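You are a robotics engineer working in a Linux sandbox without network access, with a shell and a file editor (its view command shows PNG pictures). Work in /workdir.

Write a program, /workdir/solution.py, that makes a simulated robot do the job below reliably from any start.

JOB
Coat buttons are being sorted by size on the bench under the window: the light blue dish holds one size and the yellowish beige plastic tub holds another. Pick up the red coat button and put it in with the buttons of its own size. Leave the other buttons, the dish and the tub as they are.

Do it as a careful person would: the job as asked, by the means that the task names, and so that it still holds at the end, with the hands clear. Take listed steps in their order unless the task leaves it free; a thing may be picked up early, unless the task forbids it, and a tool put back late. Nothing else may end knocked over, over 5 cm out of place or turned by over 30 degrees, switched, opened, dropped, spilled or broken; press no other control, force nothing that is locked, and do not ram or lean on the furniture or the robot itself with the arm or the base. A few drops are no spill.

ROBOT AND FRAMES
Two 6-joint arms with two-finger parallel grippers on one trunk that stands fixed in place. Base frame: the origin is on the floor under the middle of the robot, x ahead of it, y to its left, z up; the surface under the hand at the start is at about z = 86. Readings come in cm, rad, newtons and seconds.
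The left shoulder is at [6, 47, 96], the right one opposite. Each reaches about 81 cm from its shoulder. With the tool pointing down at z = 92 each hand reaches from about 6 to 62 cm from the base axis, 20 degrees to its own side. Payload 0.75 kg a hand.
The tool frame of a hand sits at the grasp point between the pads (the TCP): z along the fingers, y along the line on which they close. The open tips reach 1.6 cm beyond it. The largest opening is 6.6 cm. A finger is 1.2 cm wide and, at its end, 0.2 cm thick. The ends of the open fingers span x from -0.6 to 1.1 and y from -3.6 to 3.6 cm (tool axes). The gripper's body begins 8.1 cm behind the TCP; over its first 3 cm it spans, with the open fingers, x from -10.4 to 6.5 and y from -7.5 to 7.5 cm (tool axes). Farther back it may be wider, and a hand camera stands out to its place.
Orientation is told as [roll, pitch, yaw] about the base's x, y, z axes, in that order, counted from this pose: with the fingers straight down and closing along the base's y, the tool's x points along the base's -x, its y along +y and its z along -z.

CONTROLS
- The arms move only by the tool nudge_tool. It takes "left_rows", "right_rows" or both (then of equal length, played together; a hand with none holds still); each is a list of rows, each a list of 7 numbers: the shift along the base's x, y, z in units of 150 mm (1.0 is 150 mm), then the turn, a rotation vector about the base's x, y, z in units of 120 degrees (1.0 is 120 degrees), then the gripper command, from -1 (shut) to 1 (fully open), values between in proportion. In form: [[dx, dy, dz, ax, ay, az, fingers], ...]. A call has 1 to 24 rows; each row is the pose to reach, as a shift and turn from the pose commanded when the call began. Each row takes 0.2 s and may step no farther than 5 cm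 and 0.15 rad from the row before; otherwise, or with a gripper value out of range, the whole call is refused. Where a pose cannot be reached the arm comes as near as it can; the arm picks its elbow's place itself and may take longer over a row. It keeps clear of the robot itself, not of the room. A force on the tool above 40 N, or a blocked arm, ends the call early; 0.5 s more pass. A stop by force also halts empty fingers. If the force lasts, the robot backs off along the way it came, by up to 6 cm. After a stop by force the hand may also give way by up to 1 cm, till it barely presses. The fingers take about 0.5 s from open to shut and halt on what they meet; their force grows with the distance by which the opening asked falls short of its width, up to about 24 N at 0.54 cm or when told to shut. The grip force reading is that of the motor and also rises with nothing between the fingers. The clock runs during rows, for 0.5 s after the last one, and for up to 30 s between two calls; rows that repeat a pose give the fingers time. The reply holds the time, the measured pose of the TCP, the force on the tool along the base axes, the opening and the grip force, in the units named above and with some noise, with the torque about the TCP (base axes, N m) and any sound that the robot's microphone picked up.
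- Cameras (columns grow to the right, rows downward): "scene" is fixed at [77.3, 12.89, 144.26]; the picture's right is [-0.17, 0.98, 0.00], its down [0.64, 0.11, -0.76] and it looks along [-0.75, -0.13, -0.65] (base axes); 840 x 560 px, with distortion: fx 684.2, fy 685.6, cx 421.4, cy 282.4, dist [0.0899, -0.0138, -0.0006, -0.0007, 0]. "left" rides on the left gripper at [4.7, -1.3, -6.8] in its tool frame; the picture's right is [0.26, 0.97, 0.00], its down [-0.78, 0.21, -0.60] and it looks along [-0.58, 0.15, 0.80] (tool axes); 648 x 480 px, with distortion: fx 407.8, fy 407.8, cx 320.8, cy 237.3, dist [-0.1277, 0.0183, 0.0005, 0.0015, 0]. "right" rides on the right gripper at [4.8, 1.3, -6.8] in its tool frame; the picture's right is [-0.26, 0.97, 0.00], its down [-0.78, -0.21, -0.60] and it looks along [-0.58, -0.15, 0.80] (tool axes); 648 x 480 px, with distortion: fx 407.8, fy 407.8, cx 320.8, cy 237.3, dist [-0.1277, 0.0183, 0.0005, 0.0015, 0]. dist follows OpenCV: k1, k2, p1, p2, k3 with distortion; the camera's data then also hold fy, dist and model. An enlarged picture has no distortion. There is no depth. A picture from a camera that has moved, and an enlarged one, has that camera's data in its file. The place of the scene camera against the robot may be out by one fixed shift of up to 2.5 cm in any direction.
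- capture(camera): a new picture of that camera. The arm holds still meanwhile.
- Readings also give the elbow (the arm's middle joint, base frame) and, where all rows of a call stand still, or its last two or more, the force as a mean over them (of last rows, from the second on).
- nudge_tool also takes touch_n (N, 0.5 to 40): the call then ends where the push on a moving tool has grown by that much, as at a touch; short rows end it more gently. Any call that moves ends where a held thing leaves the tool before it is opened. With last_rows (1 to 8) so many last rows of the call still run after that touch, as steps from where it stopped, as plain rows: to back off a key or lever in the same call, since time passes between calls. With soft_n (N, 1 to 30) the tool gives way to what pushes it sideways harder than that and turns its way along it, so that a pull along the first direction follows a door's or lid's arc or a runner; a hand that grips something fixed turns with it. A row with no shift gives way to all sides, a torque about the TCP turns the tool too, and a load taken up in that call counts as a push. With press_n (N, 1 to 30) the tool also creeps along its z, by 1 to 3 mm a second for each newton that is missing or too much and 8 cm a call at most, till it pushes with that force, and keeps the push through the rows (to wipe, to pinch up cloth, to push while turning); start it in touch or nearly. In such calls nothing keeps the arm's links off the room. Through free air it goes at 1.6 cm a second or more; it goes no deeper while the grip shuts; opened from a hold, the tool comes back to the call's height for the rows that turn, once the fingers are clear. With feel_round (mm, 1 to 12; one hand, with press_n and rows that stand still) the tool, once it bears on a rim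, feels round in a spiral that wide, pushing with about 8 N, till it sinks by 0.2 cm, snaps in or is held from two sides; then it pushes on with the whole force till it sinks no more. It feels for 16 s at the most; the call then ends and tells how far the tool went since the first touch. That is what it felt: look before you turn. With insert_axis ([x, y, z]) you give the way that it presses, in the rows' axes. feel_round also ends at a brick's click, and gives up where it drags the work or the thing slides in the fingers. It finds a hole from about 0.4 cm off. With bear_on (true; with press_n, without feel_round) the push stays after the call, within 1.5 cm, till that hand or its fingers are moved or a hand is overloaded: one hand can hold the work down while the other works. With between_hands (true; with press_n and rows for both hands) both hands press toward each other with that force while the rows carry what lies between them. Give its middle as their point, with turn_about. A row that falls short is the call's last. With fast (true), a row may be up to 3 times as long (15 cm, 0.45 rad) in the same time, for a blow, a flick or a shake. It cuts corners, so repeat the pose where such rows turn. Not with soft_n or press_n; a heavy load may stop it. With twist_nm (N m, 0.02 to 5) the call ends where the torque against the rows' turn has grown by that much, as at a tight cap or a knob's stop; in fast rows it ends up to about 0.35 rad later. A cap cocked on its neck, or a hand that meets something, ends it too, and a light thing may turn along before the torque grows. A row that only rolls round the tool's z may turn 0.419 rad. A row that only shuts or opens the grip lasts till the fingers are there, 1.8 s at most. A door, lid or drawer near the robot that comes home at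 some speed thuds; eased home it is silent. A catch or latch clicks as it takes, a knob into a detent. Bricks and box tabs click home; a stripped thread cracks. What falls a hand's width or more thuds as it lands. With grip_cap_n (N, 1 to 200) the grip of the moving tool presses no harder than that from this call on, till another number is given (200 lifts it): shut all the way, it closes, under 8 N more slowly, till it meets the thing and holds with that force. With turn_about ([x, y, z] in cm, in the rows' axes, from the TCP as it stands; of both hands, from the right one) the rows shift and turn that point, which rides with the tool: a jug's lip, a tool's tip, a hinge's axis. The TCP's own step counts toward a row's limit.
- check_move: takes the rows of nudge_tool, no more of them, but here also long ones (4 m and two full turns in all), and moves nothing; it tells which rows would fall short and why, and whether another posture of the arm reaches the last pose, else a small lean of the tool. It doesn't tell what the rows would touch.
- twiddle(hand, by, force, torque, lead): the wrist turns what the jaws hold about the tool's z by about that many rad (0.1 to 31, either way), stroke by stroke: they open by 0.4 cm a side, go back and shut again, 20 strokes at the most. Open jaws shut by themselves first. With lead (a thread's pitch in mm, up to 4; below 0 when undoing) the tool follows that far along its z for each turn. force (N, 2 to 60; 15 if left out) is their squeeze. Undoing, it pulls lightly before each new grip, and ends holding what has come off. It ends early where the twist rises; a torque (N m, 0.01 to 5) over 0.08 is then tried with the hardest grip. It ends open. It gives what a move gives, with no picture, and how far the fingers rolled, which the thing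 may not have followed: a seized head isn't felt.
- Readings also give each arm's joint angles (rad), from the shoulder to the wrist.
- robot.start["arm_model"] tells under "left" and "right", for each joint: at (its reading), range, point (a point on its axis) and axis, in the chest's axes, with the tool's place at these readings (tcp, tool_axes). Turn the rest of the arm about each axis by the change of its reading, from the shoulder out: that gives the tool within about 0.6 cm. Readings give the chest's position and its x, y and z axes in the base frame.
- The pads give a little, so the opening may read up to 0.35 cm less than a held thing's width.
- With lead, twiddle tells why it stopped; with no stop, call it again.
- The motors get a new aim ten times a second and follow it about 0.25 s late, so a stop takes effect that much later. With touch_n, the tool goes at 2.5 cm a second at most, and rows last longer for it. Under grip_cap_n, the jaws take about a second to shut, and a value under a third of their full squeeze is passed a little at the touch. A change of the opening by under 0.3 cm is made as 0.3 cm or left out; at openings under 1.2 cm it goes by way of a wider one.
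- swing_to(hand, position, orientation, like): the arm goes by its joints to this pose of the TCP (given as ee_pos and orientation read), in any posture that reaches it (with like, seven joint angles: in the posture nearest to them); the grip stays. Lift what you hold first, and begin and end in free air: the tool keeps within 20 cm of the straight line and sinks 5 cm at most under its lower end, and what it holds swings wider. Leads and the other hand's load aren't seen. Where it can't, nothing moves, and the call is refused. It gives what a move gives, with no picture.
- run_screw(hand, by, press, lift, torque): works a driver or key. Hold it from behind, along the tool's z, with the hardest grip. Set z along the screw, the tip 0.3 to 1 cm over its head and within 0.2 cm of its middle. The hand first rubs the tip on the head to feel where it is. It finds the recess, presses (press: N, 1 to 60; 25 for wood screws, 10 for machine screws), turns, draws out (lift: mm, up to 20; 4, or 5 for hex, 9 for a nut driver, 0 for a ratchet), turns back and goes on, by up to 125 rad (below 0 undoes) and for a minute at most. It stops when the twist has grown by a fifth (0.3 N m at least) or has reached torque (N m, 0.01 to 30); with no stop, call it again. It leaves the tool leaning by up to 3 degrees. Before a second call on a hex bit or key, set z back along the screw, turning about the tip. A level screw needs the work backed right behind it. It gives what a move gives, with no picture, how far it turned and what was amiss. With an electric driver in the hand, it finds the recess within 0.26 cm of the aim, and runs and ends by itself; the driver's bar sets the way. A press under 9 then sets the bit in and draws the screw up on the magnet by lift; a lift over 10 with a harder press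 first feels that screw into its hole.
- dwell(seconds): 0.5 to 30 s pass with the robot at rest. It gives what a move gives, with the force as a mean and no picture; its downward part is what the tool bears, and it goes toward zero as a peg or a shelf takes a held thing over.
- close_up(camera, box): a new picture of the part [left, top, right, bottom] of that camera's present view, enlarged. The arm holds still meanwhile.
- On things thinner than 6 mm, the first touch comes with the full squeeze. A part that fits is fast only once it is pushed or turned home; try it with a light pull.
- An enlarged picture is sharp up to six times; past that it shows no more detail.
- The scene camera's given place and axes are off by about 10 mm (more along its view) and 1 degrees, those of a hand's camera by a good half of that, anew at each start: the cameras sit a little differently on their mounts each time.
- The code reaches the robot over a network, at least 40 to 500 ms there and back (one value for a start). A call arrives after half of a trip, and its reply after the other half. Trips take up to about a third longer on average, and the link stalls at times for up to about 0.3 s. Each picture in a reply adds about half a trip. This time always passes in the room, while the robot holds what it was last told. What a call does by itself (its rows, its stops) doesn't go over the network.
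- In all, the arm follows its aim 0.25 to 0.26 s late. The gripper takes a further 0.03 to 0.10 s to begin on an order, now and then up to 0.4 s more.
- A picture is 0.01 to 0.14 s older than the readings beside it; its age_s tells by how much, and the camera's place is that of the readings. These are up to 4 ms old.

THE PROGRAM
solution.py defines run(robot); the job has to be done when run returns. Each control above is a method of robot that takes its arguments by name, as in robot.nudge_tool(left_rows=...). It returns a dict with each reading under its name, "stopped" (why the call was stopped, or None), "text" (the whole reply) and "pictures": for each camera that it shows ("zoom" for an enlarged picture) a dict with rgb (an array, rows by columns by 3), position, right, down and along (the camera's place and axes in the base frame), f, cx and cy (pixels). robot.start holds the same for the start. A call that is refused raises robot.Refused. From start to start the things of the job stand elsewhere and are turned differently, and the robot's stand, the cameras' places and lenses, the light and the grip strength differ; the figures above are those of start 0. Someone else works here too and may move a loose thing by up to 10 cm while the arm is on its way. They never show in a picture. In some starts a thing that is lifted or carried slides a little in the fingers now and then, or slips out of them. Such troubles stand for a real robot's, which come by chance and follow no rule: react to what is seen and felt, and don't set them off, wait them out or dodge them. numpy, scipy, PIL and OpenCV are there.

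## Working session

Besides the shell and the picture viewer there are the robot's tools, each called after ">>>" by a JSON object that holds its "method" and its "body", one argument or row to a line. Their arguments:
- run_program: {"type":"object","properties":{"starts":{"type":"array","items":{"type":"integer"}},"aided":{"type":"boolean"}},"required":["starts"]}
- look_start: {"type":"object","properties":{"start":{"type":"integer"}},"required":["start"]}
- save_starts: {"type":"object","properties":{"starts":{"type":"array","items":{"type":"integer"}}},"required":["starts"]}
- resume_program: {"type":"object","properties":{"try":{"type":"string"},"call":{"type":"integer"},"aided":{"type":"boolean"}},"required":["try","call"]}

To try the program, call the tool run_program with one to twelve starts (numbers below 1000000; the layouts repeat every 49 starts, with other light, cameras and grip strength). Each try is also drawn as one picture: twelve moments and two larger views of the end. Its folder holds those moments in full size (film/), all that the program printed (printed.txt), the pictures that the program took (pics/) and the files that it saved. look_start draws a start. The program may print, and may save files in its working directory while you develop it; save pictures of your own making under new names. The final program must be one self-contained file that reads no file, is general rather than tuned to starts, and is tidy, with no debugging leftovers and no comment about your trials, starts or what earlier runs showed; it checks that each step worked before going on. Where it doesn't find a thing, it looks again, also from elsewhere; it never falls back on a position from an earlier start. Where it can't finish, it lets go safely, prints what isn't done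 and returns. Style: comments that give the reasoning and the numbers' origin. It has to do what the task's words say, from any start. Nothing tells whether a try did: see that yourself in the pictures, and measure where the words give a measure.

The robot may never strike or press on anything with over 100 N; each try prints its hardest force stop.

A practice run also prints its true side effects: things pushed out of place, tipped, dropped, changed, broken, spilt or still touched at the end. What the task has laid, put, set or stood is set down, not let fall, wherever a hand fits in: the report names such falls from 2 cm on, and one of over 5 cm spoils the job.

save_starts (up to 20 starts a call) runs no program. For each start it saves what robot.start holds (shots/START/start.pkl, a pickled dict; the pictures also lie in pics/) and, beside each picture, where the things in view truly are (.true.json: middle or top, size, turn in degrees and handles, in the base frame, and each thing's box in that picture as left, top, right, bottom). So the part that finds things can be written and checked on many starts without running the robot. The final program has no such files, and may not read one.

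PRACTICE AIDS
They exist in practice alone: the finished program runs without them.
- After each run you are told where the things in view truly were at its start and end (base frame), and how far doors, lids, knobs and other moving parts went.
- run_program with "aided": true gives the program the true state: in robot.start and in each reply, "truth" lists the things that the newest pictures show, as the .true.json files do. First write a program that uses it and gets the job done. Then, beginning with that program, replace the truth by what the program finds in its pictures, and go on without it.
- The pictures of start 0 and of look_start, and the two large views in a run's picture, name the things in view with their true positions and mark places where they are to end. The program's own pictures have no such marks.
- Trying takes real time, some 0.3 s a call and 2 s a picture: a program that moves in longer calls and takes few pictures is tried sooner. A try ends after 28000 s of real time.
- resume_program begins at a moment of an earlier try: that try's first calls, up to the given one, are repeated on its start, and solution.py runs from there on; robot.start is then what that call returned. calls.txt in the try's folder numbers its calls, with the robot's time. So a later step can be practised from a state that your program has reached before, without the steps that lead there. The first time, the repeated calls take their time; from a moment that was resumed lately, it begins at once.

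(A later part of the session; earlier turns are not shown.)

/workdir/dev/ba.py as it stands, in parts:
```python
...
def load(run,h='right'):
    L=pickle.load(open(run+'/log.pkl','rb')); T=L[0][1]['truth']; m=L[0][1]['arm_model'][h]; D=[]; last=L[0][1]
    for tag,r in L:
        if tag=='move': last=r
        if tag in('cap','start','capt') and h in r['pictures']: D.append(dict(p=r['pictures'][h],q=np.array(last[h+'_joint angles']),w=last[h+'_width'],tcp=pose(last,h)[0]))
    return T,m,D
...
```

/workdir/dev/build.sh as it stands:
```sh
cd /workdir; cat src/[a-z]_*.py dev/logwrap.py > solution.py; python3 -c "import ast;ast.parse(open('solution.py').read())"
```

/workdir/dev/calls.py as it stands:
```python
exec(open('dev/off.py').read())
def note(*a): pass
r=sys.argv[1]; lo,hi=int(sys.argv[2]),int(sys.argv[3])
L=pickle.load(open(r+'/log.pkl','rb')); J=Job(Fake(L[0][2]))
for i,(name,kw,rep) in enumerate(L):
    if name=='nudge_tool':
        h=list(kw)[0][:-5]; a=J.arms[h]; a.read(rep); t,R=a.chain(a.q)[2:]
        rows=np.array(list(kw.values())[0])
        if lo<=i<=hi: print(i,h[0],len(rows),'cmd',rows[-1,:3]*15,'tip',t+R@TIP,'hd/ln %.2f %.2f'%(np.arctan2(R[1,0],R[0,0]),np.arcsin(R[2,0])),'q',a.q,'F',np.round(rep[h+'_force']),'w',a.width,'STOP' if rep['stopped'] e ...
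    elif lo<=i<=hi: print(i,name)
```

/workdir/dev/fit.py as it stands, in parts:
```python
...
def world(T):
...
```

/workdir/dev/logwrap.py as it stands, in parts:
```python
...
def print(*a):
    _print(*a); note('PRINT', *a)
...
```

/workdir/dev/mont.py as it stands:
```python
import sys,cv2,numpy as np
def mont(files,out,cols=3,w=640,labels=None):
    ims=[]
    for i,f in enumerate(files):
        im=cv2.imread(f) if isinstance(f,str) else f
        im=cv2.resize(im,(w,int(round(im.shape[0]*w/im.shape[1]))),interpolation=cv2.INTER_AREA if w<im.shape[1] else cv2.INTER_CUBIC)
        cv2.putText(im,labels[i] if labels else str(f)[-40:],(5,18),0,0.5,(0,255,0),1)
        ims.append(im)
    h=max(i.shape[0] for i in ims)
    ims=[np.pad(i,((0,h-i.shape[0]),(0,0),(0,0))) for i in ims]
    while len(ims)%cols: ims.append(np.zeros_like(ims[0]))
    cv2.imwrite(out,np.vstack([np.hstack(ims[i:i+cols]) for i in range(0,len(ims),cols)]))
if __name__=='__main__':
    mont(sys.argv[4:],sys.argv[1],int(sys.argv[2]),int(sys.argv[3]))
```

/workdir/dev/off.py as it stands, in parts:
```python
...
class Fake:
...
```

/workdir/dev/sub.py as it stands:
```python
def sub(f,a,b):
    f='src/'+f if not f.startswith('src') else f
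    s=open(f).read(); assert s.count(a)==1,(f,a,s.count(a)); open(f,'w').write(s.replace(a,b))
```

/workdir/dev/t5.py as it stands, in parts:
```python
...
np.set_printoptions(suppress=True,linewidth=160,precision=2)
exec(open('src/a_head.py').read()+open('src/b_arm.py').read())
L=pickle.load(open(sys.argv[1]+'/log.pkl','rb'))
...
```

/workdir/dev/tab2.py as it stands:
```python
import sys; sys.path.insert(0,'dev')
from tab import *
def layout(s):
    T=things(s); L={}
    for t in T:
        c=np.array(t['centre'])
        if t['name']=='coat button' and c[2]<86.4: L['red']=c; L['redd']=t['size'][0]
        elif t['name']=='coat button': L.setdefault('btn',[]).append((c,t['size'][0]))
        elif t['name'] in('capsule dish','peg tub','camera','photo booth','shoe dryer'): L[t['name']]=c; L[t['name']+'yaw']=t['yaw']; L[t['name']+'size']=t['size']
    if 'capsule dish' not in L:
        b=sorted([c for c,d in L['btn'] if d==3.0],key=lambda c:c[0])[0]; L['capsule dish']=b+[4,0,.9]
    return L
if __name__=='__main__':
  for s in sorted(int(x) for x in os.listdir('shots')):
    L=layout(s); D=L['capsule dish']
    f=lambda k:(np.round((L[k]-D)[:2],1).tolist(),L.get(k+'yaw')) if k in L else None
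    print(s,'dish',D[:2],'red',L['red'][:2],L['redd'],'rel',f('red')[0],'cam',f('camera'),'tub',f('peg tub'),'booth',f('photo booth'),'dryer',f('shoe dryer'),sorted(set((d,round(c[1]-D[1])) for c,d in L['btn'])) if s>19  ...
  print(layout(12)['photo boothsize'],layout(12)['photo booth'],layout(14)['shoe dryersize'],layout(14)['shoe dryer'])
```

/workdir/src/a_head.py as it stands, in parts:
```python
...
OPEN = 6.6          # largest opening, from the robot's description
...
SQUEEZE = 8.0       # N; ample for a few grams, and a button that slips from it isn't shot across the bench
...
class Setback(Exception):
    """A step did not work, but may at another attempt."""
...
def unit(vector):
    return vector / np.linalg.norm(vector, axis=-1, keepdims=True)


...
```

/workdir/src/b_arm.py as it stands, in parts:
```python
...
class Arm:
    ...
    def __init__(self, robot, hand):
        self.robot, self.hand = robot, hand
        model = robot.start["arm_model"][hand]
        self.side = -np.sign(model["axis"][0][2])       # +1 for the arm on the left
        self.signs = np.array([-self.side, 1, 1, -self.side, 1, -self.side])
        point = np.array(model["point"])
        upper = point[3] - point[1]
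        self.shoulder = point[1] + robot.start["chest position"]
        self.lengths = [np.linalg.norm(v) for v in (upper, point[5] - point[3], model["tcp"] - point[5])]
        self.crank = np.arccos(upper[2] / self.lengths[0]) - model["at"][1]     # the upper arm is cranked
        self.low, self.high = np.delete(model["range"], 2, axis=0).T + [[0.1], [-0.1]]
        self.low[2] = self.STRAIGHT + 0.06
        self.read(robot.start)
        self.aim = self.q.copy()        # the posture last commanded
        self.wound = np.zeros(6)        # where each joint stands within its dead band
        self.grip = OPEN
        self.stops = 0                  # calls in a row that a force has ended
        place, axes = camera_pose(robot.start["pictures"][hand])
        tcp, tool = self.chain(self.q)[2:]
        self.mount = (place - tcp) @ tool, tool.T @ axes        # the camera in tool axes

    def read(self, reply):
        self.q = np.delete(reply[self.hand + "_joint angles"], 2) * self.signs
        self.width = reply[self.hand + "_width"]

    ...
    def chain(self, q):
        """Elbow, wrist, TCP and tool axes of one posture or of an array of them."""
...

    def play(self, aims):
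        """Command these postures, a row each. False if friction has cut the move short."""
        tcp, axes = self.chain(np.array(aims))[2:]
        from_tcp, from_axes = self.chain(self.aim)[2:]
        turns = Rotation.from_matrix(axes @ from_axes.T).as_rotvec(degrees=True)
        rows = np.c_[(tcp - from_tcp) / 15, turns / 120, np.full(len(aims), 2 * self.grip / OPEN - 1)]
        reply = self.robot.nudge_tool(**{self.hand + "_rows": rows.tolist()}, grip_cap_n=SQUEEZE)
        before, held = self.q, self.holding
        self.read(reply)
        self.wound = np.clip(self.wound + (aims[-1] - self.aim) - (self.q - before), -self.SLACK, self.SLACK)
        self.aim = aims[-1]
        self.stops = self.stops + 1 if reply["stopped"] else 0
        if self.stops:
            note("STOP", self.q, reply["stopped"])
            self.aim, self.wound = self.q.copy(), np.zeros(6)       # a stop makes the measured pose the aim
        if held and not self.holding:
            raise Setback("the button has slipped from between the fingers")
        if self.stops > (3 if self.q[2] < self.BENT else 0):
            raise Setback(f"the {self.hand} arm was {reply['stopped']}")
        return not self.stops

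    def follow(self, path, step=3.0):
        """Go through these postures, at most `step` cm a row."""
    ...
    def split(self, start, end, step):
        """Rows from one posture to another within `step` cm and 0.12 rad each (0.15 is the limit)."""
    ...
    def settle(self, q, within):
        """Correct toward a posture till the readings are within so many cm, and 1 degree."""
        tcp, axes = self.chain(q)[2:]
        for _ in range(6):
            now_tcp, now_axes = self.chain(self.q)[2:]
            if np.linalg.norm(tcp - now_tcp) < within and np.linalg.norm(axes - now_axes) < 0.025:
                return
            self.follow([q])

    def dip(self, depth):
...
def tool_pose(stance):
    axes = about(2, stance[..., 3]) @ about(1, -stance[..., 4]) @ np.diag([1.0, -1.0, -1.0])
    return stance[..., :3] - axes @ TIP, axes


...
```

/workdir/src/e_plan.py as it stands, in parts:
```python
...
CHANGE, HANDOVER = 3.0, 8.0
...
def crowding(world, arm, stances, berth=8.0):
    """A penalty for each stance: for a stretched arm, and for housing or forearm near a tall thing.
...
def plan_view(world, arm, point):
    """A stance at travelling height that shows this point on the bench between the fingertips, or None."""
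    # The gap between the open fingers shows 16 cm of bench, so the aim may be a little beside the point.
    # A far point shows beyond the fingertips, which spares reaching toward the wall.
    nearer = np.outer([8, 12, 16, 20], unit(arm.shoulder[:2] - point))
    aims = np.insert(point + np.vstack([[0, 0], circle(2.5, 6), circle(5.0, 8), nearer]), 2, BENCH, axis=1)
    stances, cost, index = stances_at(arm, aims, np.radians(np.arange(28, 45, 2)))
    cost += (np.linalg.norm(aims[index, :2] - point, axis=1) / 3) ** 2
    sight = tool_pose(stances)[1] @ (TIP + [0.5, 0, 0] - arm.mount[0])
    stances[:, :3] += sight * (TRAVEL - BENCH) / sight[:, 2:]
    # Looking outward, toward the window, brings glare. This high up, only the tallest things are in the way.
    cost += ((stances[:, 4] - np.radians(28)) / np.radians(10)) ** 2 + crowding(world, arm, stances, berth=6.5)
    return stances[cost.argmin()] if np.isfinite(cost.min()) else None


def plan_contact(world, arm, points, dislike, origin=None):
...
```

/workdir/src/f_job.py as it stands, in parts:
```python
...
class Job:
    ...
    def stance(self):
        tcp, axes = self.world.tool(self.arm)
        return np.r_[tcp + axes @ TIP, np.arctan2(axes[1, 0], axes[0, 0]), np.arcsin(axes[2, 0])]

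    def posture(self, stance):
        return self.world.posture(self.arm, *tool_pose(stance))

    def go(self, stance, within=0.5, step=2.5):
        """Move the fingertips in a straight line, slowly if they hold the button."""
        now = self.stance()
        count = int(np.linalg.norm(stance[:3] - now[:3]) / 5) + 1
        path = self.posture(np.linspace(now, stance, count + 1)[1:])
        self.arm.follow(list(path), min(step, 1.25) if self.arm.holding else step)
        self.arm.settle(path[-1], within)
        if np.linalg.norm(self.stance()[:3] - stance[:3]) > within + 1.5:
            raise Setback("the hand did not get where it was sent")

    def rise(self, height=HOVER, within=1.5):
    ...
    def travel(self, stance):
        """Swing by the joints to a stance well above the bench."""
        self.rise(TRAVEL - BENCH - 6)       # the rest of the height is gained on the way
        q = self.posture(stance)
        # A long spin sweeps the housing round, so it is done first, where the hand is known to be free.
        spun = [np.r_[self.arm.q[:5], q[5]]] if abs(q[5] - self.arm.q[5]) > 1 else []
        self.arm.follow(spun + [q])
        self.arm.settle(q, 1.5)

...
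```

```bash
cd /workdir && cat dev/off.py; python3 - <<'E'
import pickle,numpy as np
L=pickle.load(open('runs/015_start4/log.pkl','rb'))
for i in [50,54,55,56,57,58,59,126,127,128,129]:
    t=L[i][2]['text']; print(i,[l for l in t.split('\n') if not l.startswith(('left_','right_','chest'))], L[i][2]['right_ee_pos'],L[i][2]['right_joint angles'])
E
python3 dev/calls.py runs/015_start4 106 146
```

```text
import pickle,numpy as np,sys,os,time,glob,re
sys.path.insert(0,'dev')
from tab2 import layout
from mont import mont
np.set_printoptions(suppress=True,linewidth=200,precision=2)
exec(''.join(open(f).read() for f in sorted(glob.glob('src/[a-z]_*.py'))))
class Fake:
    def __init__(s,start): s.start=start
def draw(W,v,arm,rgb):
    im=rgb[...,::-1].copy(); im[v.hidden]=im[v.hidden]*.7+[60,0,0]
    for n in ['fingers']+[k for k in('dish','tub','red') if k in W.known]:
        pose,parts=W.scene(arm,n,W.state)
        for p in parts:
            m,_=v.outline(p,pose)
            for x,y in v.project(m@p,pose)[::2]:
                if abs(x)+abs(y)<5000: cv2.circle(im,(int(x+.5),int(y+.5)),1,(0,200,0) if n in v.fitted else (0,0,255),-1)
    return im
def plan_img(W,T):
    im=np.zeros(PLAN.shape[:2]+(3,),np.uint8)+60; im[W.bare>0]=(120,170,210); im[W.bare<0]=(20,20,20); im[~W.on_bench()]//=2; im[W.tall()]=(0,0,255)
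    im=cv2.resize(im,None,fx=2,fy=2,interpolation=cv2.INTER_NEAREST)
    P=lambda x,y:(int((y+65)*4),int((x-10)*4)); D=T['capsule dish']
    for a,b in(((-7.5,-5.5),(7.5,5.5)),((-10,-30),(10,-18)),((-1,16),(11,24)),((-16,27),(24,67))): cv2.rectangle(im,P(*(D[:2]+a)),P(*(D[:2]+b)),(255,255,255),1)
    cv2.circle(im,P(*T['red'][:2]),6,(255,0,255),-1)
    return im[::-1,::-1].copy()

def traced(W):
    f=W.fit; W.log=[]
    def fit(v,a,n,*k):
        W.report=None; ok=f(v,a,n,*k); W.log.append(f"{n[:3]}{'+' if ok else '-'}"+('%d/%.2f/%.0f'%W.report[1:] if W.report else '')); return ok
    W.fit=fit
50 ['time_s: 90.1', "right joints allow a turn about the tool's z of: [0.175, -5.76]", 'stopped in row 5 (right hand): the held thing left the tool; the commanded pose is now the measured one'] [66.36, -6.48, 88.29] [0.534, 1.084, 0.0, 0.562, 0.3, 0.766, 2.765]
54 ['time_s: 99.7', "right joints allow a turn about the tool's z of: [0.175, -5.76]"] [62.99, -9.8, 106.1] [0.515, 0.805, 0.0, 0.499, 0.248, 1.103, 2.852]
55 ['time_s: 103.4', 'right hand out of reach, approached as far as the arm can: row 15 (row 15: the arm is stretched; short by 0.2 cm and 0.052 rad)', "right joints allow a turn about the tool's z of: [1.92, -4.189]"] [62.53, -10.19, 108.29] [0.501, 0.89, 0.0, 0.253, 0.272, 1.278, 1.157]
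56 ['time_s: 104.8', 'right hand out of reach, approached as far as the arm can: row 4 (row 4: the arm is stretched; short by 0.2 cm and 0.122 rad)', "right joints allow a turn about the tool's z of: [2.269, -3.84]"] [62.4, -10.49, 109.02] [0.501, 0.892, 0.0, 0.222, 0.26, 1.3, 0.82]
57 ['time_s: 106.6', 'right hand out of reach, approached as far as the arm can: row 6 (row 6: the arm is stretched; short by 0.2 cm and 0.122 rad)', "right joints allow a turn about the tool's z of: [2.793, -3.316]"] [62.29, -10.67, 108.89] [0.506, 0.925, 0.0, 0.152, 0.236, 1.349, 0.251]
58 ['time_s: 107.7', "right joints allow a turn about the tool's z of: [2.793, -3.142]", 'stops so far: 1, the hardest at 40 N', 'stopped in row 3 (right hand): the force on the tool passed its limit at 40 N (the readings are from after the stop); the commanded pose is now the measured one'] [61.06, -9.4, 105.33] [0.538, 0.956, 0.0, 0.175, 0.209, 1.389, 0.188]
59 ['time_s: 109.5', 'right hand out of reach, approached as far as the arm can: row 6 (row 6: the arm is stretched; short by 0.6 cm and 0.122 rad)', "right joints allow a turn about the tool's z of: [3.316, -2.618]", 'stops so far: 1, the hardest at 40 N'] [59.46, -8.7, 105.47] [0.56, 0.942, 0.0, 0.18, 0.204, 1.435, -0.353]
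126 ['time_s: 194.2', 'right hand out of reach, approached as far as the arm can: row 3 (row 3: the arm is stretched; short by 0.8 cm and 0.052 rad)', "right joints allow a turn about the tool's z of: [3.491, -2.618]", 'the right upper arm leant on something, up to 30 N', 'hardest press of base, trunk or arm so far: 36 N', 'stops so far: 1, the hardest at 40 N'] [66.73, -17.37, 114.32] [0.173, 1.072, 0.0, 0.265, 1.606, 1.22, -0.412]
127 ['time_s: 195.1', "right joints allow a turn about the tool's z of: [3.491, -2.618]", 'the right upper arm leant on something, up to 34 N', 'hardest press of base, trunk or arm so far: 39 N', 'stops so far: 2, the hardest at 40 N', 'stopped in row 2 (right hand): the arm was blocked (upper arm on something outside); the commanded pose is now the measured one'] [66.82, -17.16, 113.55] [0.176, 1.08, 0.0, 0.267, 1.6, 1.22, -0.415]
128 ['time_s: 197.2', 'right hand out of reach, approached as far as the arm can: row 7 (row 7: the arm is stretched; short by 0.5 cm and 0.105 rad)', "right joints allow a turn about the tool's z of: [3.84, -2.269]", 'the right upper arm leant on something, up to 28 N', 'hardest press of base, trunk or arm so far: 39 N', 'stops so far: 2, the hardest at 40 N'] [64.05, -14.49, 115.39] [0.236, 1.0, 0.0, 0.178, 1.25, 1.265, -0.794]
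129 ['time_s: 198.0', 'right hand out of reach, approached as far as the arm can: row 1 (row 1: the arm is stretched; short by 0.3 cm and 0.105 rad)', "right joints allow a turn about the tool's z of: [3.84, -2.269]", 'the right upper arm leant on something, up to 45 N', 'hardest press of base, trunk or arm so far: 43 N', 'stops so far: 3, the hardest at 40 N', 'stopped in row 2 (right hand): the arm was blocked (upper arm on something outside); the commanded pose is now the measured one'] [63.38, -13.21, 113.94] [0.258, 0.993, 0.0, 0.218, 1.225, 1.278, -0.796]
106 r 20 cmd [2.18 1.67 0.39] tip [ 64.32 -11.83 115.86] hd/ln 2.01 -0.25 q [ 0.64  0.53  0.81 -0.43  0.76  1.76] F [-21. -18. -13.] w 6.6 
107 r 20 cmd [1.86 1.42 0.33] tip [ 64.68 -11.71 116.35] hd/ln 1.64 0.21 q [ 0.67  0.79  0.26 -0.43  1.16  2.26] F [-7. -7. -4.] w 6.6 
108 r 17 cmd [-17.21   8.86  -2.06] tip [ 64.56 -11.6  115.69] hd/ln 1.62 0.22 q [ 0.67  0.81  0.24 -0.43  1.18  2.27] F [-7. -6. -2.] w 6.6 
109 r 6 cmd [-4.38  2.69 -0.57] tip [ 64.77 -11.42 114.2 ] hd/ln 1.61 0.22 q [ 0.67  0.84  0.22 -0.42  1.2   2.28] F [ 4.  2. -2.] w 6.6 
110 r 3 cmd [-0.3  -0.18 -0.26] tip [ 64.57 -11.32 113.11] hd/ln 1.62 0.20 q [ 0.67  0.79  0.34 -0.42  1.15  2.29] F [19. 15.  6.] w 6.6 
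111 r 3 cmd [-1.14 -1.31  0.67] tip [ 63.26 -12.37 113.16] hd/ln 1.64 0.16 q [ 0.66  0.66  0.56 -0.42  1.09  2.27] F [-4. -1. -9.] w 6.6 
112 r 3 cmd [-1.45 -1.47 -1.32] tip [ 61.81 -14.02 112.55] hd/ln 1.68 0.08 q [ 0.65  0.58  0.69 -0.39  1.11  2.18] F [25. 18. 11.] w 6.6 
113 r 3 cmd [-0.62 -0.68 -0.49] tip [ 61.09 -14.65 112.19] hd/ln 1.70 0.05 q [ 0.65  0.55  0.74 -0.38  1.12  2.15] F [24. 20. 12.] w 6.6 
114 r 3 cmd [0. 0. 0.] tip [ 61.04 -14.69 112.1 ] hd/ln 1.70 0.05 q [ 0.65  0.54  0.75 -0.38  1.12  2.15] F [22. 16.  9.] w 6.6 
115 capture
116 r 20 cmd [ 7.95 -2.94 -1.65] tip [ 65.79 -15.91 115.02] hd/ln 3.05 -0.82 q [ 0.17  1.02  0.23  1.4   1.28 -0.46] F [-7.  1.  6.] w 6.6 
117 r 20 cmd [ 7.45 -4.07 -0.37] tip [ 66.2  -15.79 112.94] hd/ln 3.07 -0.80 q [ 0.17  1.05  0.23  1.4   1.29 -0.47] F [ 5.  1. -2.] w 6.6 
118 r 11 cmd [-2.26  0.32  0.32] tip [ 66.04 -15.82 113.5 ] hd/ln 3.07 -0.80 q [ 0.17  1.04  0.23  1.4   1.29 -0.47] F [1. 1. 2.] w 6.6 
119 r 6 cmd [ 5.56 -1.55  1.43] tip [ 66.04 -15.82 113.5 ] hd/ln 3.07 -0.80 q [ 0.17  1.04  0.23  1.4   1.29 -0.47] F [0. 0. 2.] w 6.6 
120 r 3 cmd [0.58 1.4  2.95] tip [ 66.51 -15.71 111.18] hd/ln 3.08 -0.78 q [ 0.17  1.06  0.26  1.4   1.29 -0.49] F [12.  1. -4.] w 6.6 
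121 r 3 cmd [ 0.56  0.83 -1.22] tip [ 66.45 -15.71 111.29] hd/ln 3.08 -0.79 q [ 0.17  1.04  0.29  1.41  1.28 -0.52] F [ 8.  0. -1.] w 6.6 
122 r 3 cmd [-0.46 -0.53  1.91] tip [ 66.16 -15.72 112.1 ] hd/ln 3.06 -0.79 q [ 0.17  1.    0.37  1.44  1.28 -0.56] F [-2.  0. -7.] w 6.6 
123 r 3 cmd [0. 0. 0.] tip [ 66.21 -15.84 112.3 ] hd/ln 3.06 -0.79 q [ 0.17  1.    0.36  1.44  1.28 -0.56] F [ 3.  3. -6.] w 6.6 
124 r 3 cmd [0.05 0.06 0.23] tip [ 66.01 -15.87 113.86] hd/ln 3.05 -0.81 q [ 0.17  1.02  0.28  1.44  1.28 -0.52] F [-7. -1. -3.] w 6.6 
125 capture
126 r 20 cmd [ 8.76 -1.77 -5.76] tip [ 67.12 -15.81 114.6 ] hd/ln 2.90 -0.62 q [ 0.17  1.07  0.27  1.61  1.22 -0.41] F [-26.  -7.  10.] w 6.6 
127 r 7 cmd [-2.57 -3.96  4.86] tip [ 67.22 -15.59 113.89] hd/ln 2.91 -0.61 q [ 0.18  1.08  0.27  1.6   1.22 -0.41] F [14.  2. -3.] w 6.6 STOP
128 r 20 cmd [-4.08  3.6  -5.18] tip [ 64.36 -12.85 115.36] hd/ln -2.83 -1.23 q [ 0.24  1.    0.18  1.25  1.26 -0.79] F [ 0.  0. 12.] w 6.6 
129 r 13 cmd [-1.68 -4.39  3.98] tip [ 63.72 -11.63 113.78] hd/ln -2.74 -1.19 q [ 0.26  0.99  0.22  1.23  1.28 -0.8 ] F [-6.  1.  3.] w 6.6 STOP
130 r 20 cmd [-1.57 -2.17 -3.48] tip [ 62.58 -11.97 103.9 ] hd/ln -0.84 -0.43 q [ 0.38  0.97  0.21  0.55  1.43 -1.7 ] F [-7. -2. -1.] w 6.6 STOP
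131 r 16 cmd [-1.32 -4.77  7.39] tip [ 62.73 -12.02 100.87] hd/ln -0.87 -0.44 q [ 0.38  1.02  0.2   0.54  1.44 -1.69] F [ 3.  1. -5.] w 6.6 STOP
132 r 16 cmd [-1.52 -4.75 10.38] tip [ 61.86 -16.41 103.77] hd/ln -0.01 0.39 q [ 0.48  0.91  0.2   0.06  1.57 -2.69] F [-6. -2.  1.] w 6.6 STOP
133 r 6 cmd [-1.71  2.8   7.11] tip [ 60.4  -16.44  96.86] hd/ln 0.12 0.26 q [ 0.51  1.    0.21 -0.01  1.65 -2.76] F [-3. -3. -2.] w 6.6 STOP
134 r 6 cmd [-5.05 -1.07  7.91] tip [ 56.84 -17.52 101.08] hd/ln 0.12 0.23 q [ 0.56  0.93  0.19 -0.12  1.82 -2.73] F [5. 3. 7.] w 6.6 STOP
135 r 3 cmd [-2.47 -0.56  4.16] tip [ 56.15 -17.87  97.67] hd/ln 0.13 0.14 q [ 0.56  0.98  0.2  -0.11  1.86 -2.74] F [-2. -0. -3.] w 6.6 STOP
136 r 5 cmd [-3.91 -0.73  7.98] tip [ 52.88 -18.43 105.89] hd/ln 0.12 0.16 q [ 0.57  0.85  0.16 -0.07  1.98 -2.72] F [-2. -3. -8.] w 6.6 
137 r 3 cmd [-0.33  0.1   2.04] tip [ 51.93 -18.78 105.34] hd/ln 0.13 0.11 q [ 0.57  0.84  0.2  -0.07  2.01 -2.72] F [-4. -1.  4.] w 6.6 STOP
138 r 3 cmd [0.24 0.18 0.09] tip [ 50.39 -19.56 100.24] hd/ln 0.13 -0.08 q [ 0.58  0.94  0.2  -0.07  2.12 -2.73] F [-18. -12.  -6.] w 6.6 STOP
139 r 4 cmd [1.49 0.78 5.24] tip [ 50.06 -19.76 100.17] hd/ln 0.12 -0.10 q [ 0.58  0.93  0.21 -0.07  2.14 -2.73] F [-8. -4.  0.] w 6.6 STOP
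140 r 4 cmd [1.79 0.96 5.32] tip [ 49.69 -19.97  97.74] hd/ln 0.12 -0.17 q [ 0.58  0.99  0.2  -0.07  2.17 -2.73] F [ 3.  2. -5.] w 6.6 STOP
141 r 5 cmd [-3.92 -0.81  8.19] tip [ 46.17 -20.4  106.26] hd/ln 0.12 -0.15 q [ 0.56  0.72  0.4   0.07  2.16 -2.67] F [23. 13. 11.] w 6.6 
142 r 3 cmd [-0.48 -0.24 -1.2 ] tip [ 45.66 -20.57 105.45] hd/ln 0.13 -0.15 q [ 0.56  0.63  0.6   0.07  2.05 -2.68] F [29. 17. 13.] w 6.6 
143 r 3 cmd [ 0.26  0.09 -0.23] tip [ 45.41 -20.76 106.42] hd/ln 0.13 -0.15 q [ 0.56  0.65  0.54  0.07  2.1  -2.68] F [-25. -16. -16.] w 6.6 
144 r 9 cmd [13.65  6.55  4.76] tip [ 60.93 -13.64 109.09] hd/ln 0.37 0.71 q [ 0.59  0.59  0.72 -0.13  1.14 -2.92] F [28. 18. 12.] w 6.6 
145 r 3 cmd [0.04 0.18 0.32] tip [ 60.72 -13.74 110.61] hd/ln 0.37 0.72 q [ 0.59  0.59  0.66 -0.15  1.18 -2.92] F [-19. -14. -13.] w 6.6 
146 capture
```

```bash
cd /workdir && cat > dev/t18.py <<'E'
exec(open('dev/off.py').read())
def note(*a): pass
L=pickle.load(open(sys.argv[1]+'/log.pkl','rb')); J=Job(Fake(L[0][2]))
print(L[55][2].keys()); print(L[55][2]['text'])
a=J.arms['right']; print(a.lengths,a.crank,a.shoulder)
for i,(name,kw,rep) in enumerate(L):
    if name=='nudge_tool' and 'right_rows' in kw and i%4==0:
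        a.read(rep); t,R=a.chain(a.q)[2:]
        o=Rotation.from_euler('xyz',rep['right_orientation']).as_matrix()@np.diag([-1,1,-1.])
        print(i,a.q,'d',np.array(rep['right_ee_pos'])-t,'tool',(np.array(rep['right_ee_pos'])-t)@R,'rot',Rotation.from_matrix(o@R.T).as_rotvec()*57.3)
E
python3 dev/t18.py runs/015_start4; grep -l "out of reach" runs/*/log.pkl
```

```text
dict_keys(['stopped', 'text', 'time_s', 'left_ee_pos', 'left_orientation', 'left_force', 'left_moment', 'left_width', 'left_grasp_force', 'left_joint angles', 'left_elbow', 'right_ee_pos', 'right_orientation', 'right_force', 'right_moment', 'right_width', 'right_grasp_force', 'right_joint angles', 'right_elbow', 'right hand out of reach, approached as far as the arm can', "right joints allow a turn about the tool's z of", 'chest position', 'chest axes', 'pictures'])
time_s: 103.4
left_ee_pos: [1.3, 21.55, 112.21]
left_orientation: [-0.011, -0.006, -0.693]
left_force: [-0.3, -0.4, 0.7]
left_moment: [0.16, -0.05, 0.05]
left_width: 6.6
left_grasp_force: 0.0
left_joint angles: [1.752, -0.319, 0.0, 1.695, 0.0, 1.756, 1.059]
left_elbow: [6.71, 50.68, 126.41]
right_ee_pos: [62.53, -10.19, 108.29]
right_orientation: [0.768, -0.037, -0.653]
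right_force: [-6.3, -3.2, -2.0]
right_moment: [0.13, -0.03, 0.04]
right_width: 6.6
right_grasp_force: 0.1
right_joint angles: [0.501, 0.89, 0.0, 0.253, 0.272, 1.278, 1.157]
right_elbow: [29.7, -33.99, 110.2]
right hand out of reach, approached as far as the arm can: row 15 (row 15: the arm is stretched; short by 0.2 cm and 0.052 rad)
right joints allow a turn about the tool's z of: [1.92, -4.189]
chest position: [-0.01, -0.01, 96.0]
chest axes: [[1.0, 0.0, 0.0], [0.0, 1.0, 0.0], [0.0, 0.0, 1.0]]
[np.float64(30.59031219193423), np.float64(29.991026991418615), np.float64(19.971935309328437)] 0.19611269055296143 [  5.99 -47.01  96.  ]
4 [ 0.69  0.35  0.99 -0.14  1.35 -2.85] d [ 0.07 -0.05  0.03] tool [ 0.05  0.07 -0.  ] rot [ 0.01  0.02 -0.1 ]
8 [ 0.74  0.47  0.89 -0.4   1.11 -2.58] d [ 0.01 -0.01  0.01] tool [ 0.01  0.01 -0.  ] rot [0.   0.03 0.01]
16 [ 0.87  0.48  0.89 -0.25  1.18  1.95] d [-0.01  0.05  0.03] tool [ 0.05  0.03 -0.01] rot [ 0.03 -0.08 -0.06]
20 [0.78 0.71 0.77 0.13 1.24 2.89] d [ 0.01  0.01 -0.02] tool [ 0.   -0.    0.03] rot [-0.01  0.09 -0.02]
28 [0.78 0.9  0.82 0.15 1.   2.85] d [ 0.02 -0.01 -0.04] tool [-0.02  0.03  0.03] rot [-0.    0.03 -0.13]
32 [0.78 0.89 0.82 0.15 1.   2.86] d [ 0.   -0.    0.03] tool [ 0.01  0.01 -0.03] rot [-0.    0.06 -0.01]
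36 [0.78 0.89 0.83 0.15 1.   2.86] d [0.01 0.01 0.02] tool [ 0.02  0.   -0.01] rot [-0.06  0.04  0.  ]
40 [0.78 0.9  0.83 0.15 1.   2.86] d [-0.01  0.03  0.01] tool [ 0.02 -0.02  0.  ] rot [ 0.    0.04 -0.04]
44 [0.78 0.82 0.82 0.15 1.07 2.86] d [-0.06  0.07  0.01] tool [ 0.03 -0.09  0.  ] rot [-0.01  0.1   0.06]
48 [0.54 1.05 0.53 0.26 0.84 2.81] d [0.05 0.02 0.05] tool [ 0.07  0.02 -0.01] rot [ 0.01  0.06 -0.05]
52 [0.53 0.93 0.54 0.27 0.95 2.82] d [0.04 0.02 0.06] tool [ 0.07  0.01 -0.02] rot [ 0.06 -0.01 -0.05]
56 [0.5  0.89 0.22 0.26 1.3  0.82] d [ 0.01 -0.   -0.07] tool [ 0.01 -0.05  0.06] rot [ 0.03  0.13 -0.05]
60 [ 0.58  0.9   0.19  0.19  1.5  -0.8 ] d [-0.01  0.01  0.04] tool [-0.02 -0.   -0.03] rot [0.05 0.   0.03]
64 [ 0.7   0.52  0.74  0.09  1.27 -1.05] d [-0.01  0.03  0.01] tool [-0.04  0.   -0.  ] rot [0.03 0.04 0.01]
68 [ 0.72  0.4   0.93  0.08  1.24 -1.06] d [ 0.    0.04 -0.04] tool [-0.03  0.01  0.05] rot [ 0.09  0.13 -0.04]
72 [ 0.72  0.4   0.93  0.08  1.24 -1.06] d [-0.03  0.04  0.01] tool [-0.05  0.02 -0.01] rot [ 0.02 -0.01  0.05]
76 [ 0.58  0.36  0.95  0.01  1.4  -0.93] d [0.02 0.03 0.07] tool [-0.05 -0.04 -0.05] rot [ 0.13 -0.09  0.08]
80 [ 0.58  0.36  0.95  0.01  1.4  -0.92] d [0.02 0.04 0.01] tool [-0.04 -0.02  0.  ] rot [ 0.05 -0.02 -0.06]
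84 [ 0.53  0.78  0.34  0.1   1.31 -1.02] d [0.01 0.03 0.  ] tool [-0.03 -0.    0.02] rot [ 0.08 -0.    0.01]
88 [ 0.52  0.79  0.23  0.1   1.36 -1.01] d [ 0.01  0.05 -0.01] tool [-0.04  0.01  0.03] rot [0.09 0.04 0.07]
92 [ 0.52  0.78  0.23  0.11  1.36 -1.01] d [ 0.03 -0.01  0.07] tool [-0.02 -0.07 -0.04] rot [ 0.12 -0.07 -0.02]
96 [ 0.52  0.79  0.23  0.11  1.36 -1.01] d [-0.03  0.08  0.05] tool [-0.09  0.01 -0.02] rot [ 0.08 -0.07  0.04]
100 [ 0.52  0.77  0.3   0.11  1.33 -1.  ] d [0.01 0.04 0.05] tool [-0.06 -0.03 -0.01] rot [ 0.05 -0.06 -0.04]
104 [ 0.52  0.73  0.36  0.12  1.3  -1.01] d [ 0.04 -0.05  0.13] tool [-0.01 -0.11 -0.1 ] rot [ 0.15 -0.07 -0.04]
108 [ 0.67  0.81  0.24 -0.43  1.18  2.27] d [ 0.03 -0.05  0.  ] tool [-0.05  0.03  0.01] rot [ 0.11  0.02 -0.14]
112 [ 0.65  0.58  0.69 -0.39  1.11  2.18] d [-0.02  0.05  0.05] tool [ 0.06  0.03 -0.04] rot [0.08 0.01 0.07]
116 [ 0.17  1.02  0.23  1.4   1.28 -0.46] d [-0.02  0.02  0.06] tool [-0.03  0.05  0.01] rot [-0.01 -0.1   0.04]
120 [ 0.17  1.06  0.26  1.4   1.29 -0.49] d [-0.    0.03 -0.01] tool [0.01 0.   0.03] rot [ 0.01 -0.03 -0.03]
124 [ 0.17  1.02  0.28  1.44  1.28 -0.52] d [ 0.03 -0.03 -0.02] tool [-0.01 -0.04 -0.02] rot [-0.02  0.07 -0.07]
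128 [ 0.24  1.    0.18  1.25  1.26 -0.79] d [ 0.03 -0.02 -0.04] tool [ 0.03 -0.05 -0.01] rot [-0.01  0.07 -0.01]
132 [ 0.48  0.91  0.2   0.06  1.57 -2.69] d [-0.02  0.03 -0.  ] tool [-0.02 -0.03 -0.  ] rot [-0.02  0.06  0.01]
136 [ 0.57  0.85  0.16 -0.07  1.98 -2.72] d [-0.   -0.    0.05] tool [ 0.    0.   -0.05] rot [-0.03  0.04 -0.08]
140 [ 0.58  0.99  0.2  -0.07  2.17 -2.73] d [-0.    0.02  0.01] tool [-0.   -0.02 -0.02] rot [0.05 0.07 0.07]
144 [ 0.59  0.59  0.72 -0.13  1.14 -2.92] d [-0.    0.06 -0.11] tool [-0.06 -0.06  0.1 ] rot [0.01 0.09 0.01]
runs/005_start4/log.pkl
runs/015_start4/log.pkl
```

```bash
cd /workdir && ls runs/015_start4/pics | head -40; python3 dev/mont.py dev/m1.png 2 1200 runs/015_start4/pics/041_right.png runs/015_start4/pics/049_right.png; python3 dev/clear.py runs/015_start4 | head -30
```

```text
000_left.json
000_left.png
000_right.json
000_right.png
000_scene.json
000_scene.png
008_right.json
008_right.png
011_right.json
011_right.png
015_right.json
015_right.png
018_right.json
018_right.png
025_right.json
025_right.png
029_right.json
029_right.png
031_right.json
031_right.png
052_right.json
052_right.png
063_right.json
063_right.png
084_right.json
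084_right.png
093_right.json
093_right.png
102_right.json
102_right.png
112_right.json
112_right.png
121_right.json
121_right.png
130_right.json
130_right.png
141_right.json
141_right.png
152_right.json
152_right.png
runs/015_start4 fore/dryer -0.2@127r wrist/dryer 3.2@127r fing/dryer 5.7@10r body/dryer 8.9@120r fing/leg 9.8@51r[ WARN:0@0.007] global loadsave.cpp:275 findDecoder imread_('runs/015_start4/pics/041_right.png'): can't open/read file: check file path/integrity
Traceback (most recent call last):
  File "/workdir/dev/mont.py", line 14, in <module>
    mont(sys.argv[4:],sys.argv[1],int(sys.argv[2]),int(sys.argv[3]))
    ~~~~^^^^^^^^^^^^^^^^^^^^^^^^^^^^^^^^^^^^^^^^^^^^^^^^^^^^^^^^^^^^
  File "/workdir/dev/mont.py", line 6, in mont
    im=cv2.resize(im,(w,int(round(im.shape[0]*w/im.shape[1]))),interpolation=cv2.INTER_AREA if w<im.shape[1] else cv2.INTER_CUBIC)
                                  ^^^^^^^^
AttributeError: 'NoneType' object has no attribute 'shape'
```

View /workdir/dev/m1.png

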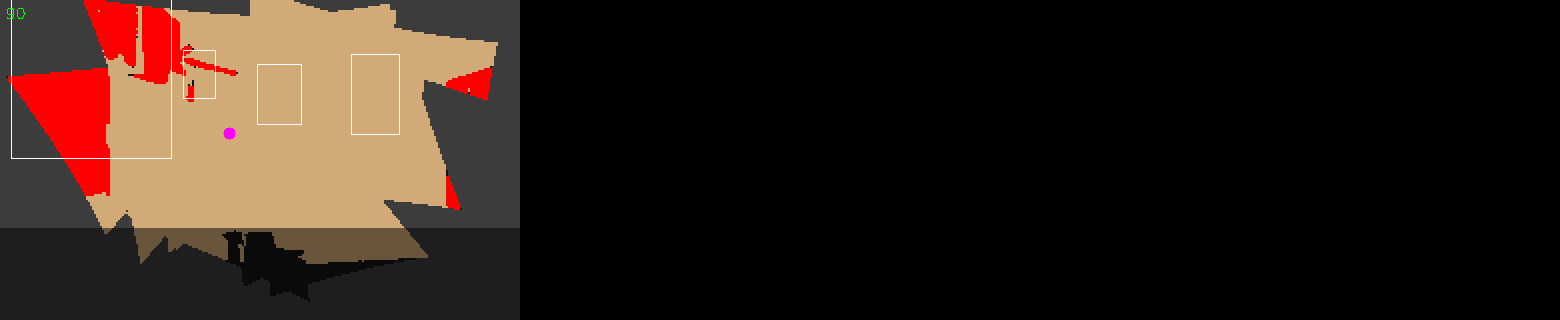

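```bash
cd /workdir && python3 dev/mont.py dev/m1.png 2 648 runs/015_start4/pics/052_right.png runs/015_start4/pics/063_right.png; cat dev/clear.py
```

```text
exec(open('dev/off.py').read())
import json
def note(*a): pass
def boxd(p,lo,hi): return np.linalg.norm(np.maximum(np.maximum(lo-p,p-hi),0),axis=-1)
def lay(s):
    s=s if s==64 else s%49
    if os.path.exists(f'shots/{s}'): return layout(s)
    return None
def obstacles(s,D=None):
    T=lay(s) or {}; D=T['capsule dish'][:2] if T else D
    c=np.r_[D+[5,17],0]; O={}
    O['cam']=lambda p:np.minimum(boxd(p,c+[-6,-2.5,96],c+[6,3,104.2]),boxd(p,c+[-3,0,96],c+[3.5,7.6,102.3]))
    legs=np.vstack([np.linspace(c+[0,0,95],c+[8.2*np.cos(a),8.2*np.sin(a),86],12) for a in np.radians([-90,30,150])])
    O['leg']=lambda p:np.linalg.norm(p[:,None]-legs,axis=-1).min(1)-.5
    b=T.get('photo booth'); lo=np.r_[D+[-18.5,26.6],86] if b is None else b-[21.8,20,21.6]
    O['booth'+('?' if b is None else '')]=lambda p:boxd(p,lo,lo+[43.5,40,43.2])
    d=np.r_[D+[-2,-47.3],86]
    O['dryer']=lambda p:boxd(p,d+[-16,-14,0],d+[16,14,19])
    return O
def check(r,verbose=False):
    L=pickle.load(open(r+'/log.pkl','rb')); s=int(r.split('start')[1]); J=Job(Fake(L[0][2]))
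    D=None
    if lay(s) is None: return print(r,'no layout')
    O=obstacles(s,D); best={}
    for i,(name,kw,rep) in enumerate(L):
        if name!='nudge_tool': continue
        arm=J.arms[list(kw)[0][:-5]]; q0=arm.q; arm.read(rep)
        for q in np.linspace(q0,arm.q,max(2,int(abs(q0-arm.q).max()/.05))):
            e,w,t,R=arm.chain(q)
            parts={'body':(t+BODY@R.T,0),'fing':(t+np.vstack([finger_shape(arm.width,sd,l) for sd in(-1,1) for l in(2.5,5,8)])@R.T,0),'wrist':(np.linspace(t-11*R[:,2],w,5),3.5),'fore':(np.linspace(w,e,14),3.5)}
            for pn,(P,rad) in parts.items():
                for on,f in O.items():
                    d=f(P).min()-rad
                    if d<best.get((pn,on),(99,))[0]: best[pn,on]=(d,i,arm.hand[0])
    print(r,' '.join(f'{p}/{o} {d:.1f}@{i}{h}' for (p,o),(d,i,h) in sorted(best.items(),key=lambda x:x[1][0])[:5]))
if __name__=='__main__':
    for r in sys.argv[1:]: check(r)
```

View /workdir/dev/m1.png

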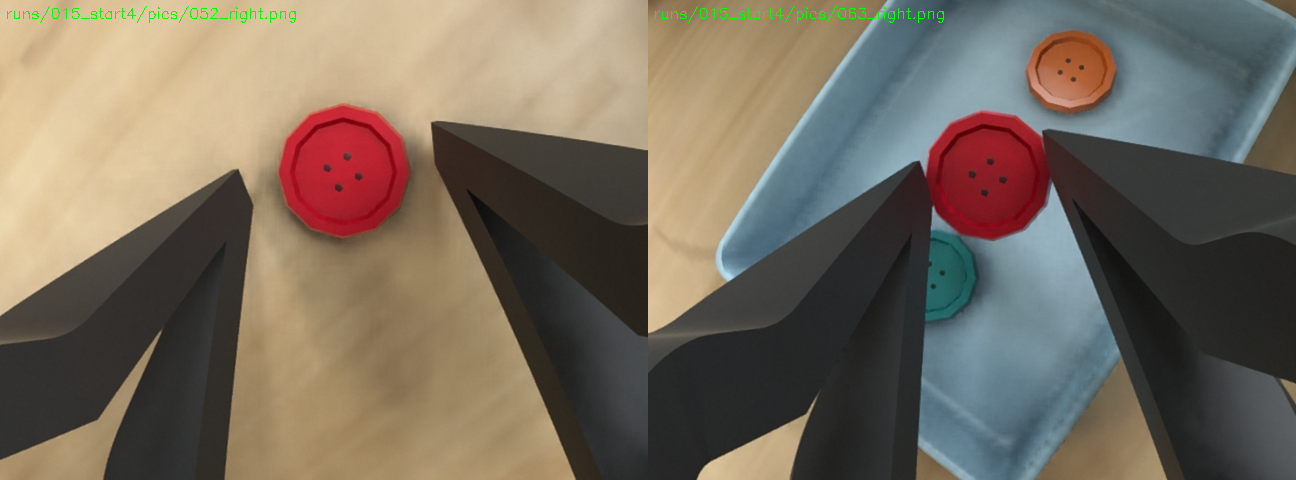

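```bash
cd /workdir && cat dev/sub.py && python3 - <<'E'
exec(open('dev/sub.py').read())
sub('src/b_arm.py','''    def play(self, aims):
        """Command these postures, a row each. False if friction has cut the move short."""
        tcp, axes = self.chain(np.array(aims))[2:]
        from_tcp, from_axes = self.chain(self.aim)[2:]
        turns = Rotation.from_matrix(axes @ from_axes.T).as_rotvec(degrees=True)
        rows = np.c_[(tcp - from_tcp) / 15, turns / 120, np.full(len(aims), 2 * self.grip / OPEN - 1)]
        reply = self.robot.nudge_tool(**{self.hand + "_rows": rows.tolist()}, grip_cap_n=SQUEEZE)
        before, held = self.q, self.holding
        self.read(reply)
        self.wound = np.clip(self.wound + (aims[-1] - self.aim) - (self.q - before), -self.SLACK, self.SLACK)
        self.aim = aims[-1]
        self.stops = self.stops + 1 if reply["stopped"] else 0
        if self.stops:
            note("STOP", self.q, reply["stopped"])
            self.aim, self.wound = self.q.copy(), np.zeros(6)       # a stop makes the measured pose the aim
        if held and not self.holding:
            raise Setback("the button has slipped from between the fingers")
        if self.stops > (3 if self.q[2] < self.BENT else 0):
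            raise Setback(f"the {self.hand} arm was {reply['stopped']}")
        return not self.stops
''','''    def nudge(self, shifts, turns):
        rows = np.c_[shifts / 15, np.degrees(turns) / 120, np.full(len(shifts), 2 * self.grip / OPEN - 1)]
        reply = self.robot.nudge_tool(**{self.hand + "_rows": rows.tolist()}, grip_cap_n=SQUEEZE)
        self.read(reply)
        return reply

    def play(self, aims):
        """Command these postures, a row each. False if the move was cut short, but may be taken up again."""
        tcp, axes = self.chain(np.array(aims))[2:]
        from_tcp, from_axes = self.chain(self.aim)[2:]
        before, held = self.q, self.holding
        reply = self.nudge(tcp - from_tcp, Rotation.from_matrix(axes @ from_axes.T).as_rotvec())
        self.wound = np.clip(self.wound + (aims[-1] - self.aim) - (self.q - before), -self.SLACK, self.SLACK)
        self.aim = aims[-1]
        fault = reply["stopped"]
        if "out of reach" in reply["text"]:
            # The call has ended there, with the aim at full stretch. 0.6 cm less bends the elbow by 0.3 rad.
            fault = fault or "at the end of its reach"
            self.nudge(np.outer([0.6, 0.6], unit(self.shoulder - self.chain(self.q)[1])), np.zeros((2, 3)))
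        self.stops = self.stops + 1 if fault else 0
        if fault:
            note("STOP", self.q, fault)
            self.aim, self.wound = self.q.copy(), np.zeros(6)       # the next move counts from where it stands
        if held and not self.holding:
            raise Setback("the button has slipped from between the fingers")
        if self.stops > (3 if self.q[2] < self.BENT else 0):
            raise Setback(f"the {self.hand} arm was {fault}")
        return not fault
''')
sub('src/b_arm.py','''        self.stops = 0                  # calls in a row that a force has ended''','''        self.stops = 0                  # calls in a row that were cut short''')
sub('src/b_arm.py','''        for _ in range(6):
            now_tcp, now_axes = self.chain(self.q)[2:]
            if np.linalg.norm(tcp - now_tcp) < within and np.linalg.norm(axes - now_axes) < 0.025:
                return
            self.follow([q])
''','''        for corrections in itertools.count():
            now_tcp, now_axes = self.chain(self.q)[2:]
            off, askew = np.linalg.norm(tcp - now_tcp), np.linalg.norm(axes - now_axes) / np.sqrt(2)
            if off < within and askew < np.radians(1) or corrections == 6:
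                break
            self.follow([q])
        # Friction may leave a little over, which the next picture shows; more means that something holds it.
        if off > within + 1.5 or askew > np.radians(6):
            raise Setback("the hand did not get where it was sent")
''')
sub('src/f_job.py','''        self.arm.settle(path[-1], within)
        if np.linalg.norm(self.stance()[:3] - stance[:3]) > within + 1.5:
            raise Setback("the hand did not get where it was sent")
''','''        self.arm.settle(path[-1], within)
''')
sub('src/f_job.py','''        q = self.posture(stance)
        # A long spin sweeps the housing round, so it is done first, where the hand is known to be free.
        spun = [np.r_[self.arm.q[:5], q[5]]] if abs(q[5] - self.arm.q[5]) > 1 else []
        self.arm.follow(spun + [q])
''','''        now, q = self.arm.q, self.posture(stance)
        path = [q]
        if abs(q[5] - now[5]) > 1:
            # A long spin sweeps the housing round, so it is done first, with the arm drawn in as at the start.
            tucked = np.r_[now[0], min(now[1], 0.3), max(now[2], self.arm.BENT), now[3:]]
            path = [tucked, np.r_[tucked[:5], q[5]], q]
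        self.arm.follow(path)
''')
sub('src/e_plan.py','''crowding(world, arm, stances, berth=6.5)
''','''crowding(world, arm, stances, berth=6.5)
    # A better view is not worth a whole turn of the hand, to the other end of the spin's range.
    cost += HANDOVER * (abs(world.posture(arm, *tool_pose(stances))[:, 5] - arm.q[5]) > 1.5 * np.pi)
''')
E
bash dev/build.sh
```

```text
def sub(f,a,b):
    f='src/'+f if not f.startswith('src') else f
    s=open(f).read(); assert s.count(a)==1,(f,a,s.count(a)); open(f,'w').write(s.replace(a,b))
```

>>> {"method": "run_program", "body": {
  "starts": [53]
}}

```text
start 53: the program ran to its end; ended at 194 s after 119 calls; force stops 1, the hardest at 40 N; side effects: none; picture: runs/016_start53/film.png
truly, at the start (base frame, cm): coat button middle [50.5, 1.7, 86.2], turned -104.0 degrees; capsule dish top [67.6, -5.0, 86.3], turned 0.0 degrees; camera shutter button middle [68.6, 13.0, 103.6], slid to -0.0 (shut 0.0, open 0.2); coat button middle [63.6, -5.0, 86.6], turned 0.0 degrees
truly, at the end (base frame, cm): coat button middle [66.4, -6.2, 86.6], turned -99.0 degrees; capsule dish top [67.7, -5.7, 86.3], turned 1.0 degrees; coat button middle [63.5, -5.6, 86.6], turned 2.0 degrees; capsule dish middle [67.7, -5.7, 87.5], turned 1.0 degrees; camera shutter button middle [68.6, 13.0, 103.6], slid to -0.0 (shut 0.0, open 0.2); coat button middle [71.6, -5.5, 86.6], turned 1.0 degrees; coat button middle [63.6, -29.0, 86.6], turned 0.0 degrees; peg tub middle [67.6, -29.0, 88.5], turned 0.0 degrees; coat button middle [71.6, -29.0, 86.6], turned 0.0 degrees; camera power switch middle [76.1, 13.0, 103.9], turned to -7.0 degrees (shut -7.0, open 7.0); camera middle [72.6, 12.0, 94.6], turned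 -180.0 degrees; camera lens cap middle [72.9, 19.4, 99.2], turned to 0.0 degrees (shut 0.0, open 110.0)
truly, parts that move: camera shutter button slides from 0 (shut) to 2 (open) mm: -0 at the start, -0 to -0 on the way, -0 at the end; camera power switch turns from -7 (shut) to 7 (open) degrees: -7 at the start, -7 to -7 on the way, -7 at the end; camera lens cap turns from 0 (shut) to 110 (open) degrees: 0 at the start, 0 to 0 on the way, 0 at the end; shoe dryer lid turns from 0 (shut) to 80 (open) degrees: -0 at the start, -0 to -0 on the way, -0 at the end; shoe dryer air dial turns from 0 (shut) to 90 (open) degrees: 0 at the start, 0 to 0 on the way, 0 at the end
The red button is 2.9 cm across; 2.7 cm in the dish, 2.1 cm in the tub
Trying again: the button came down on something.
The red button lies in the dish.
```

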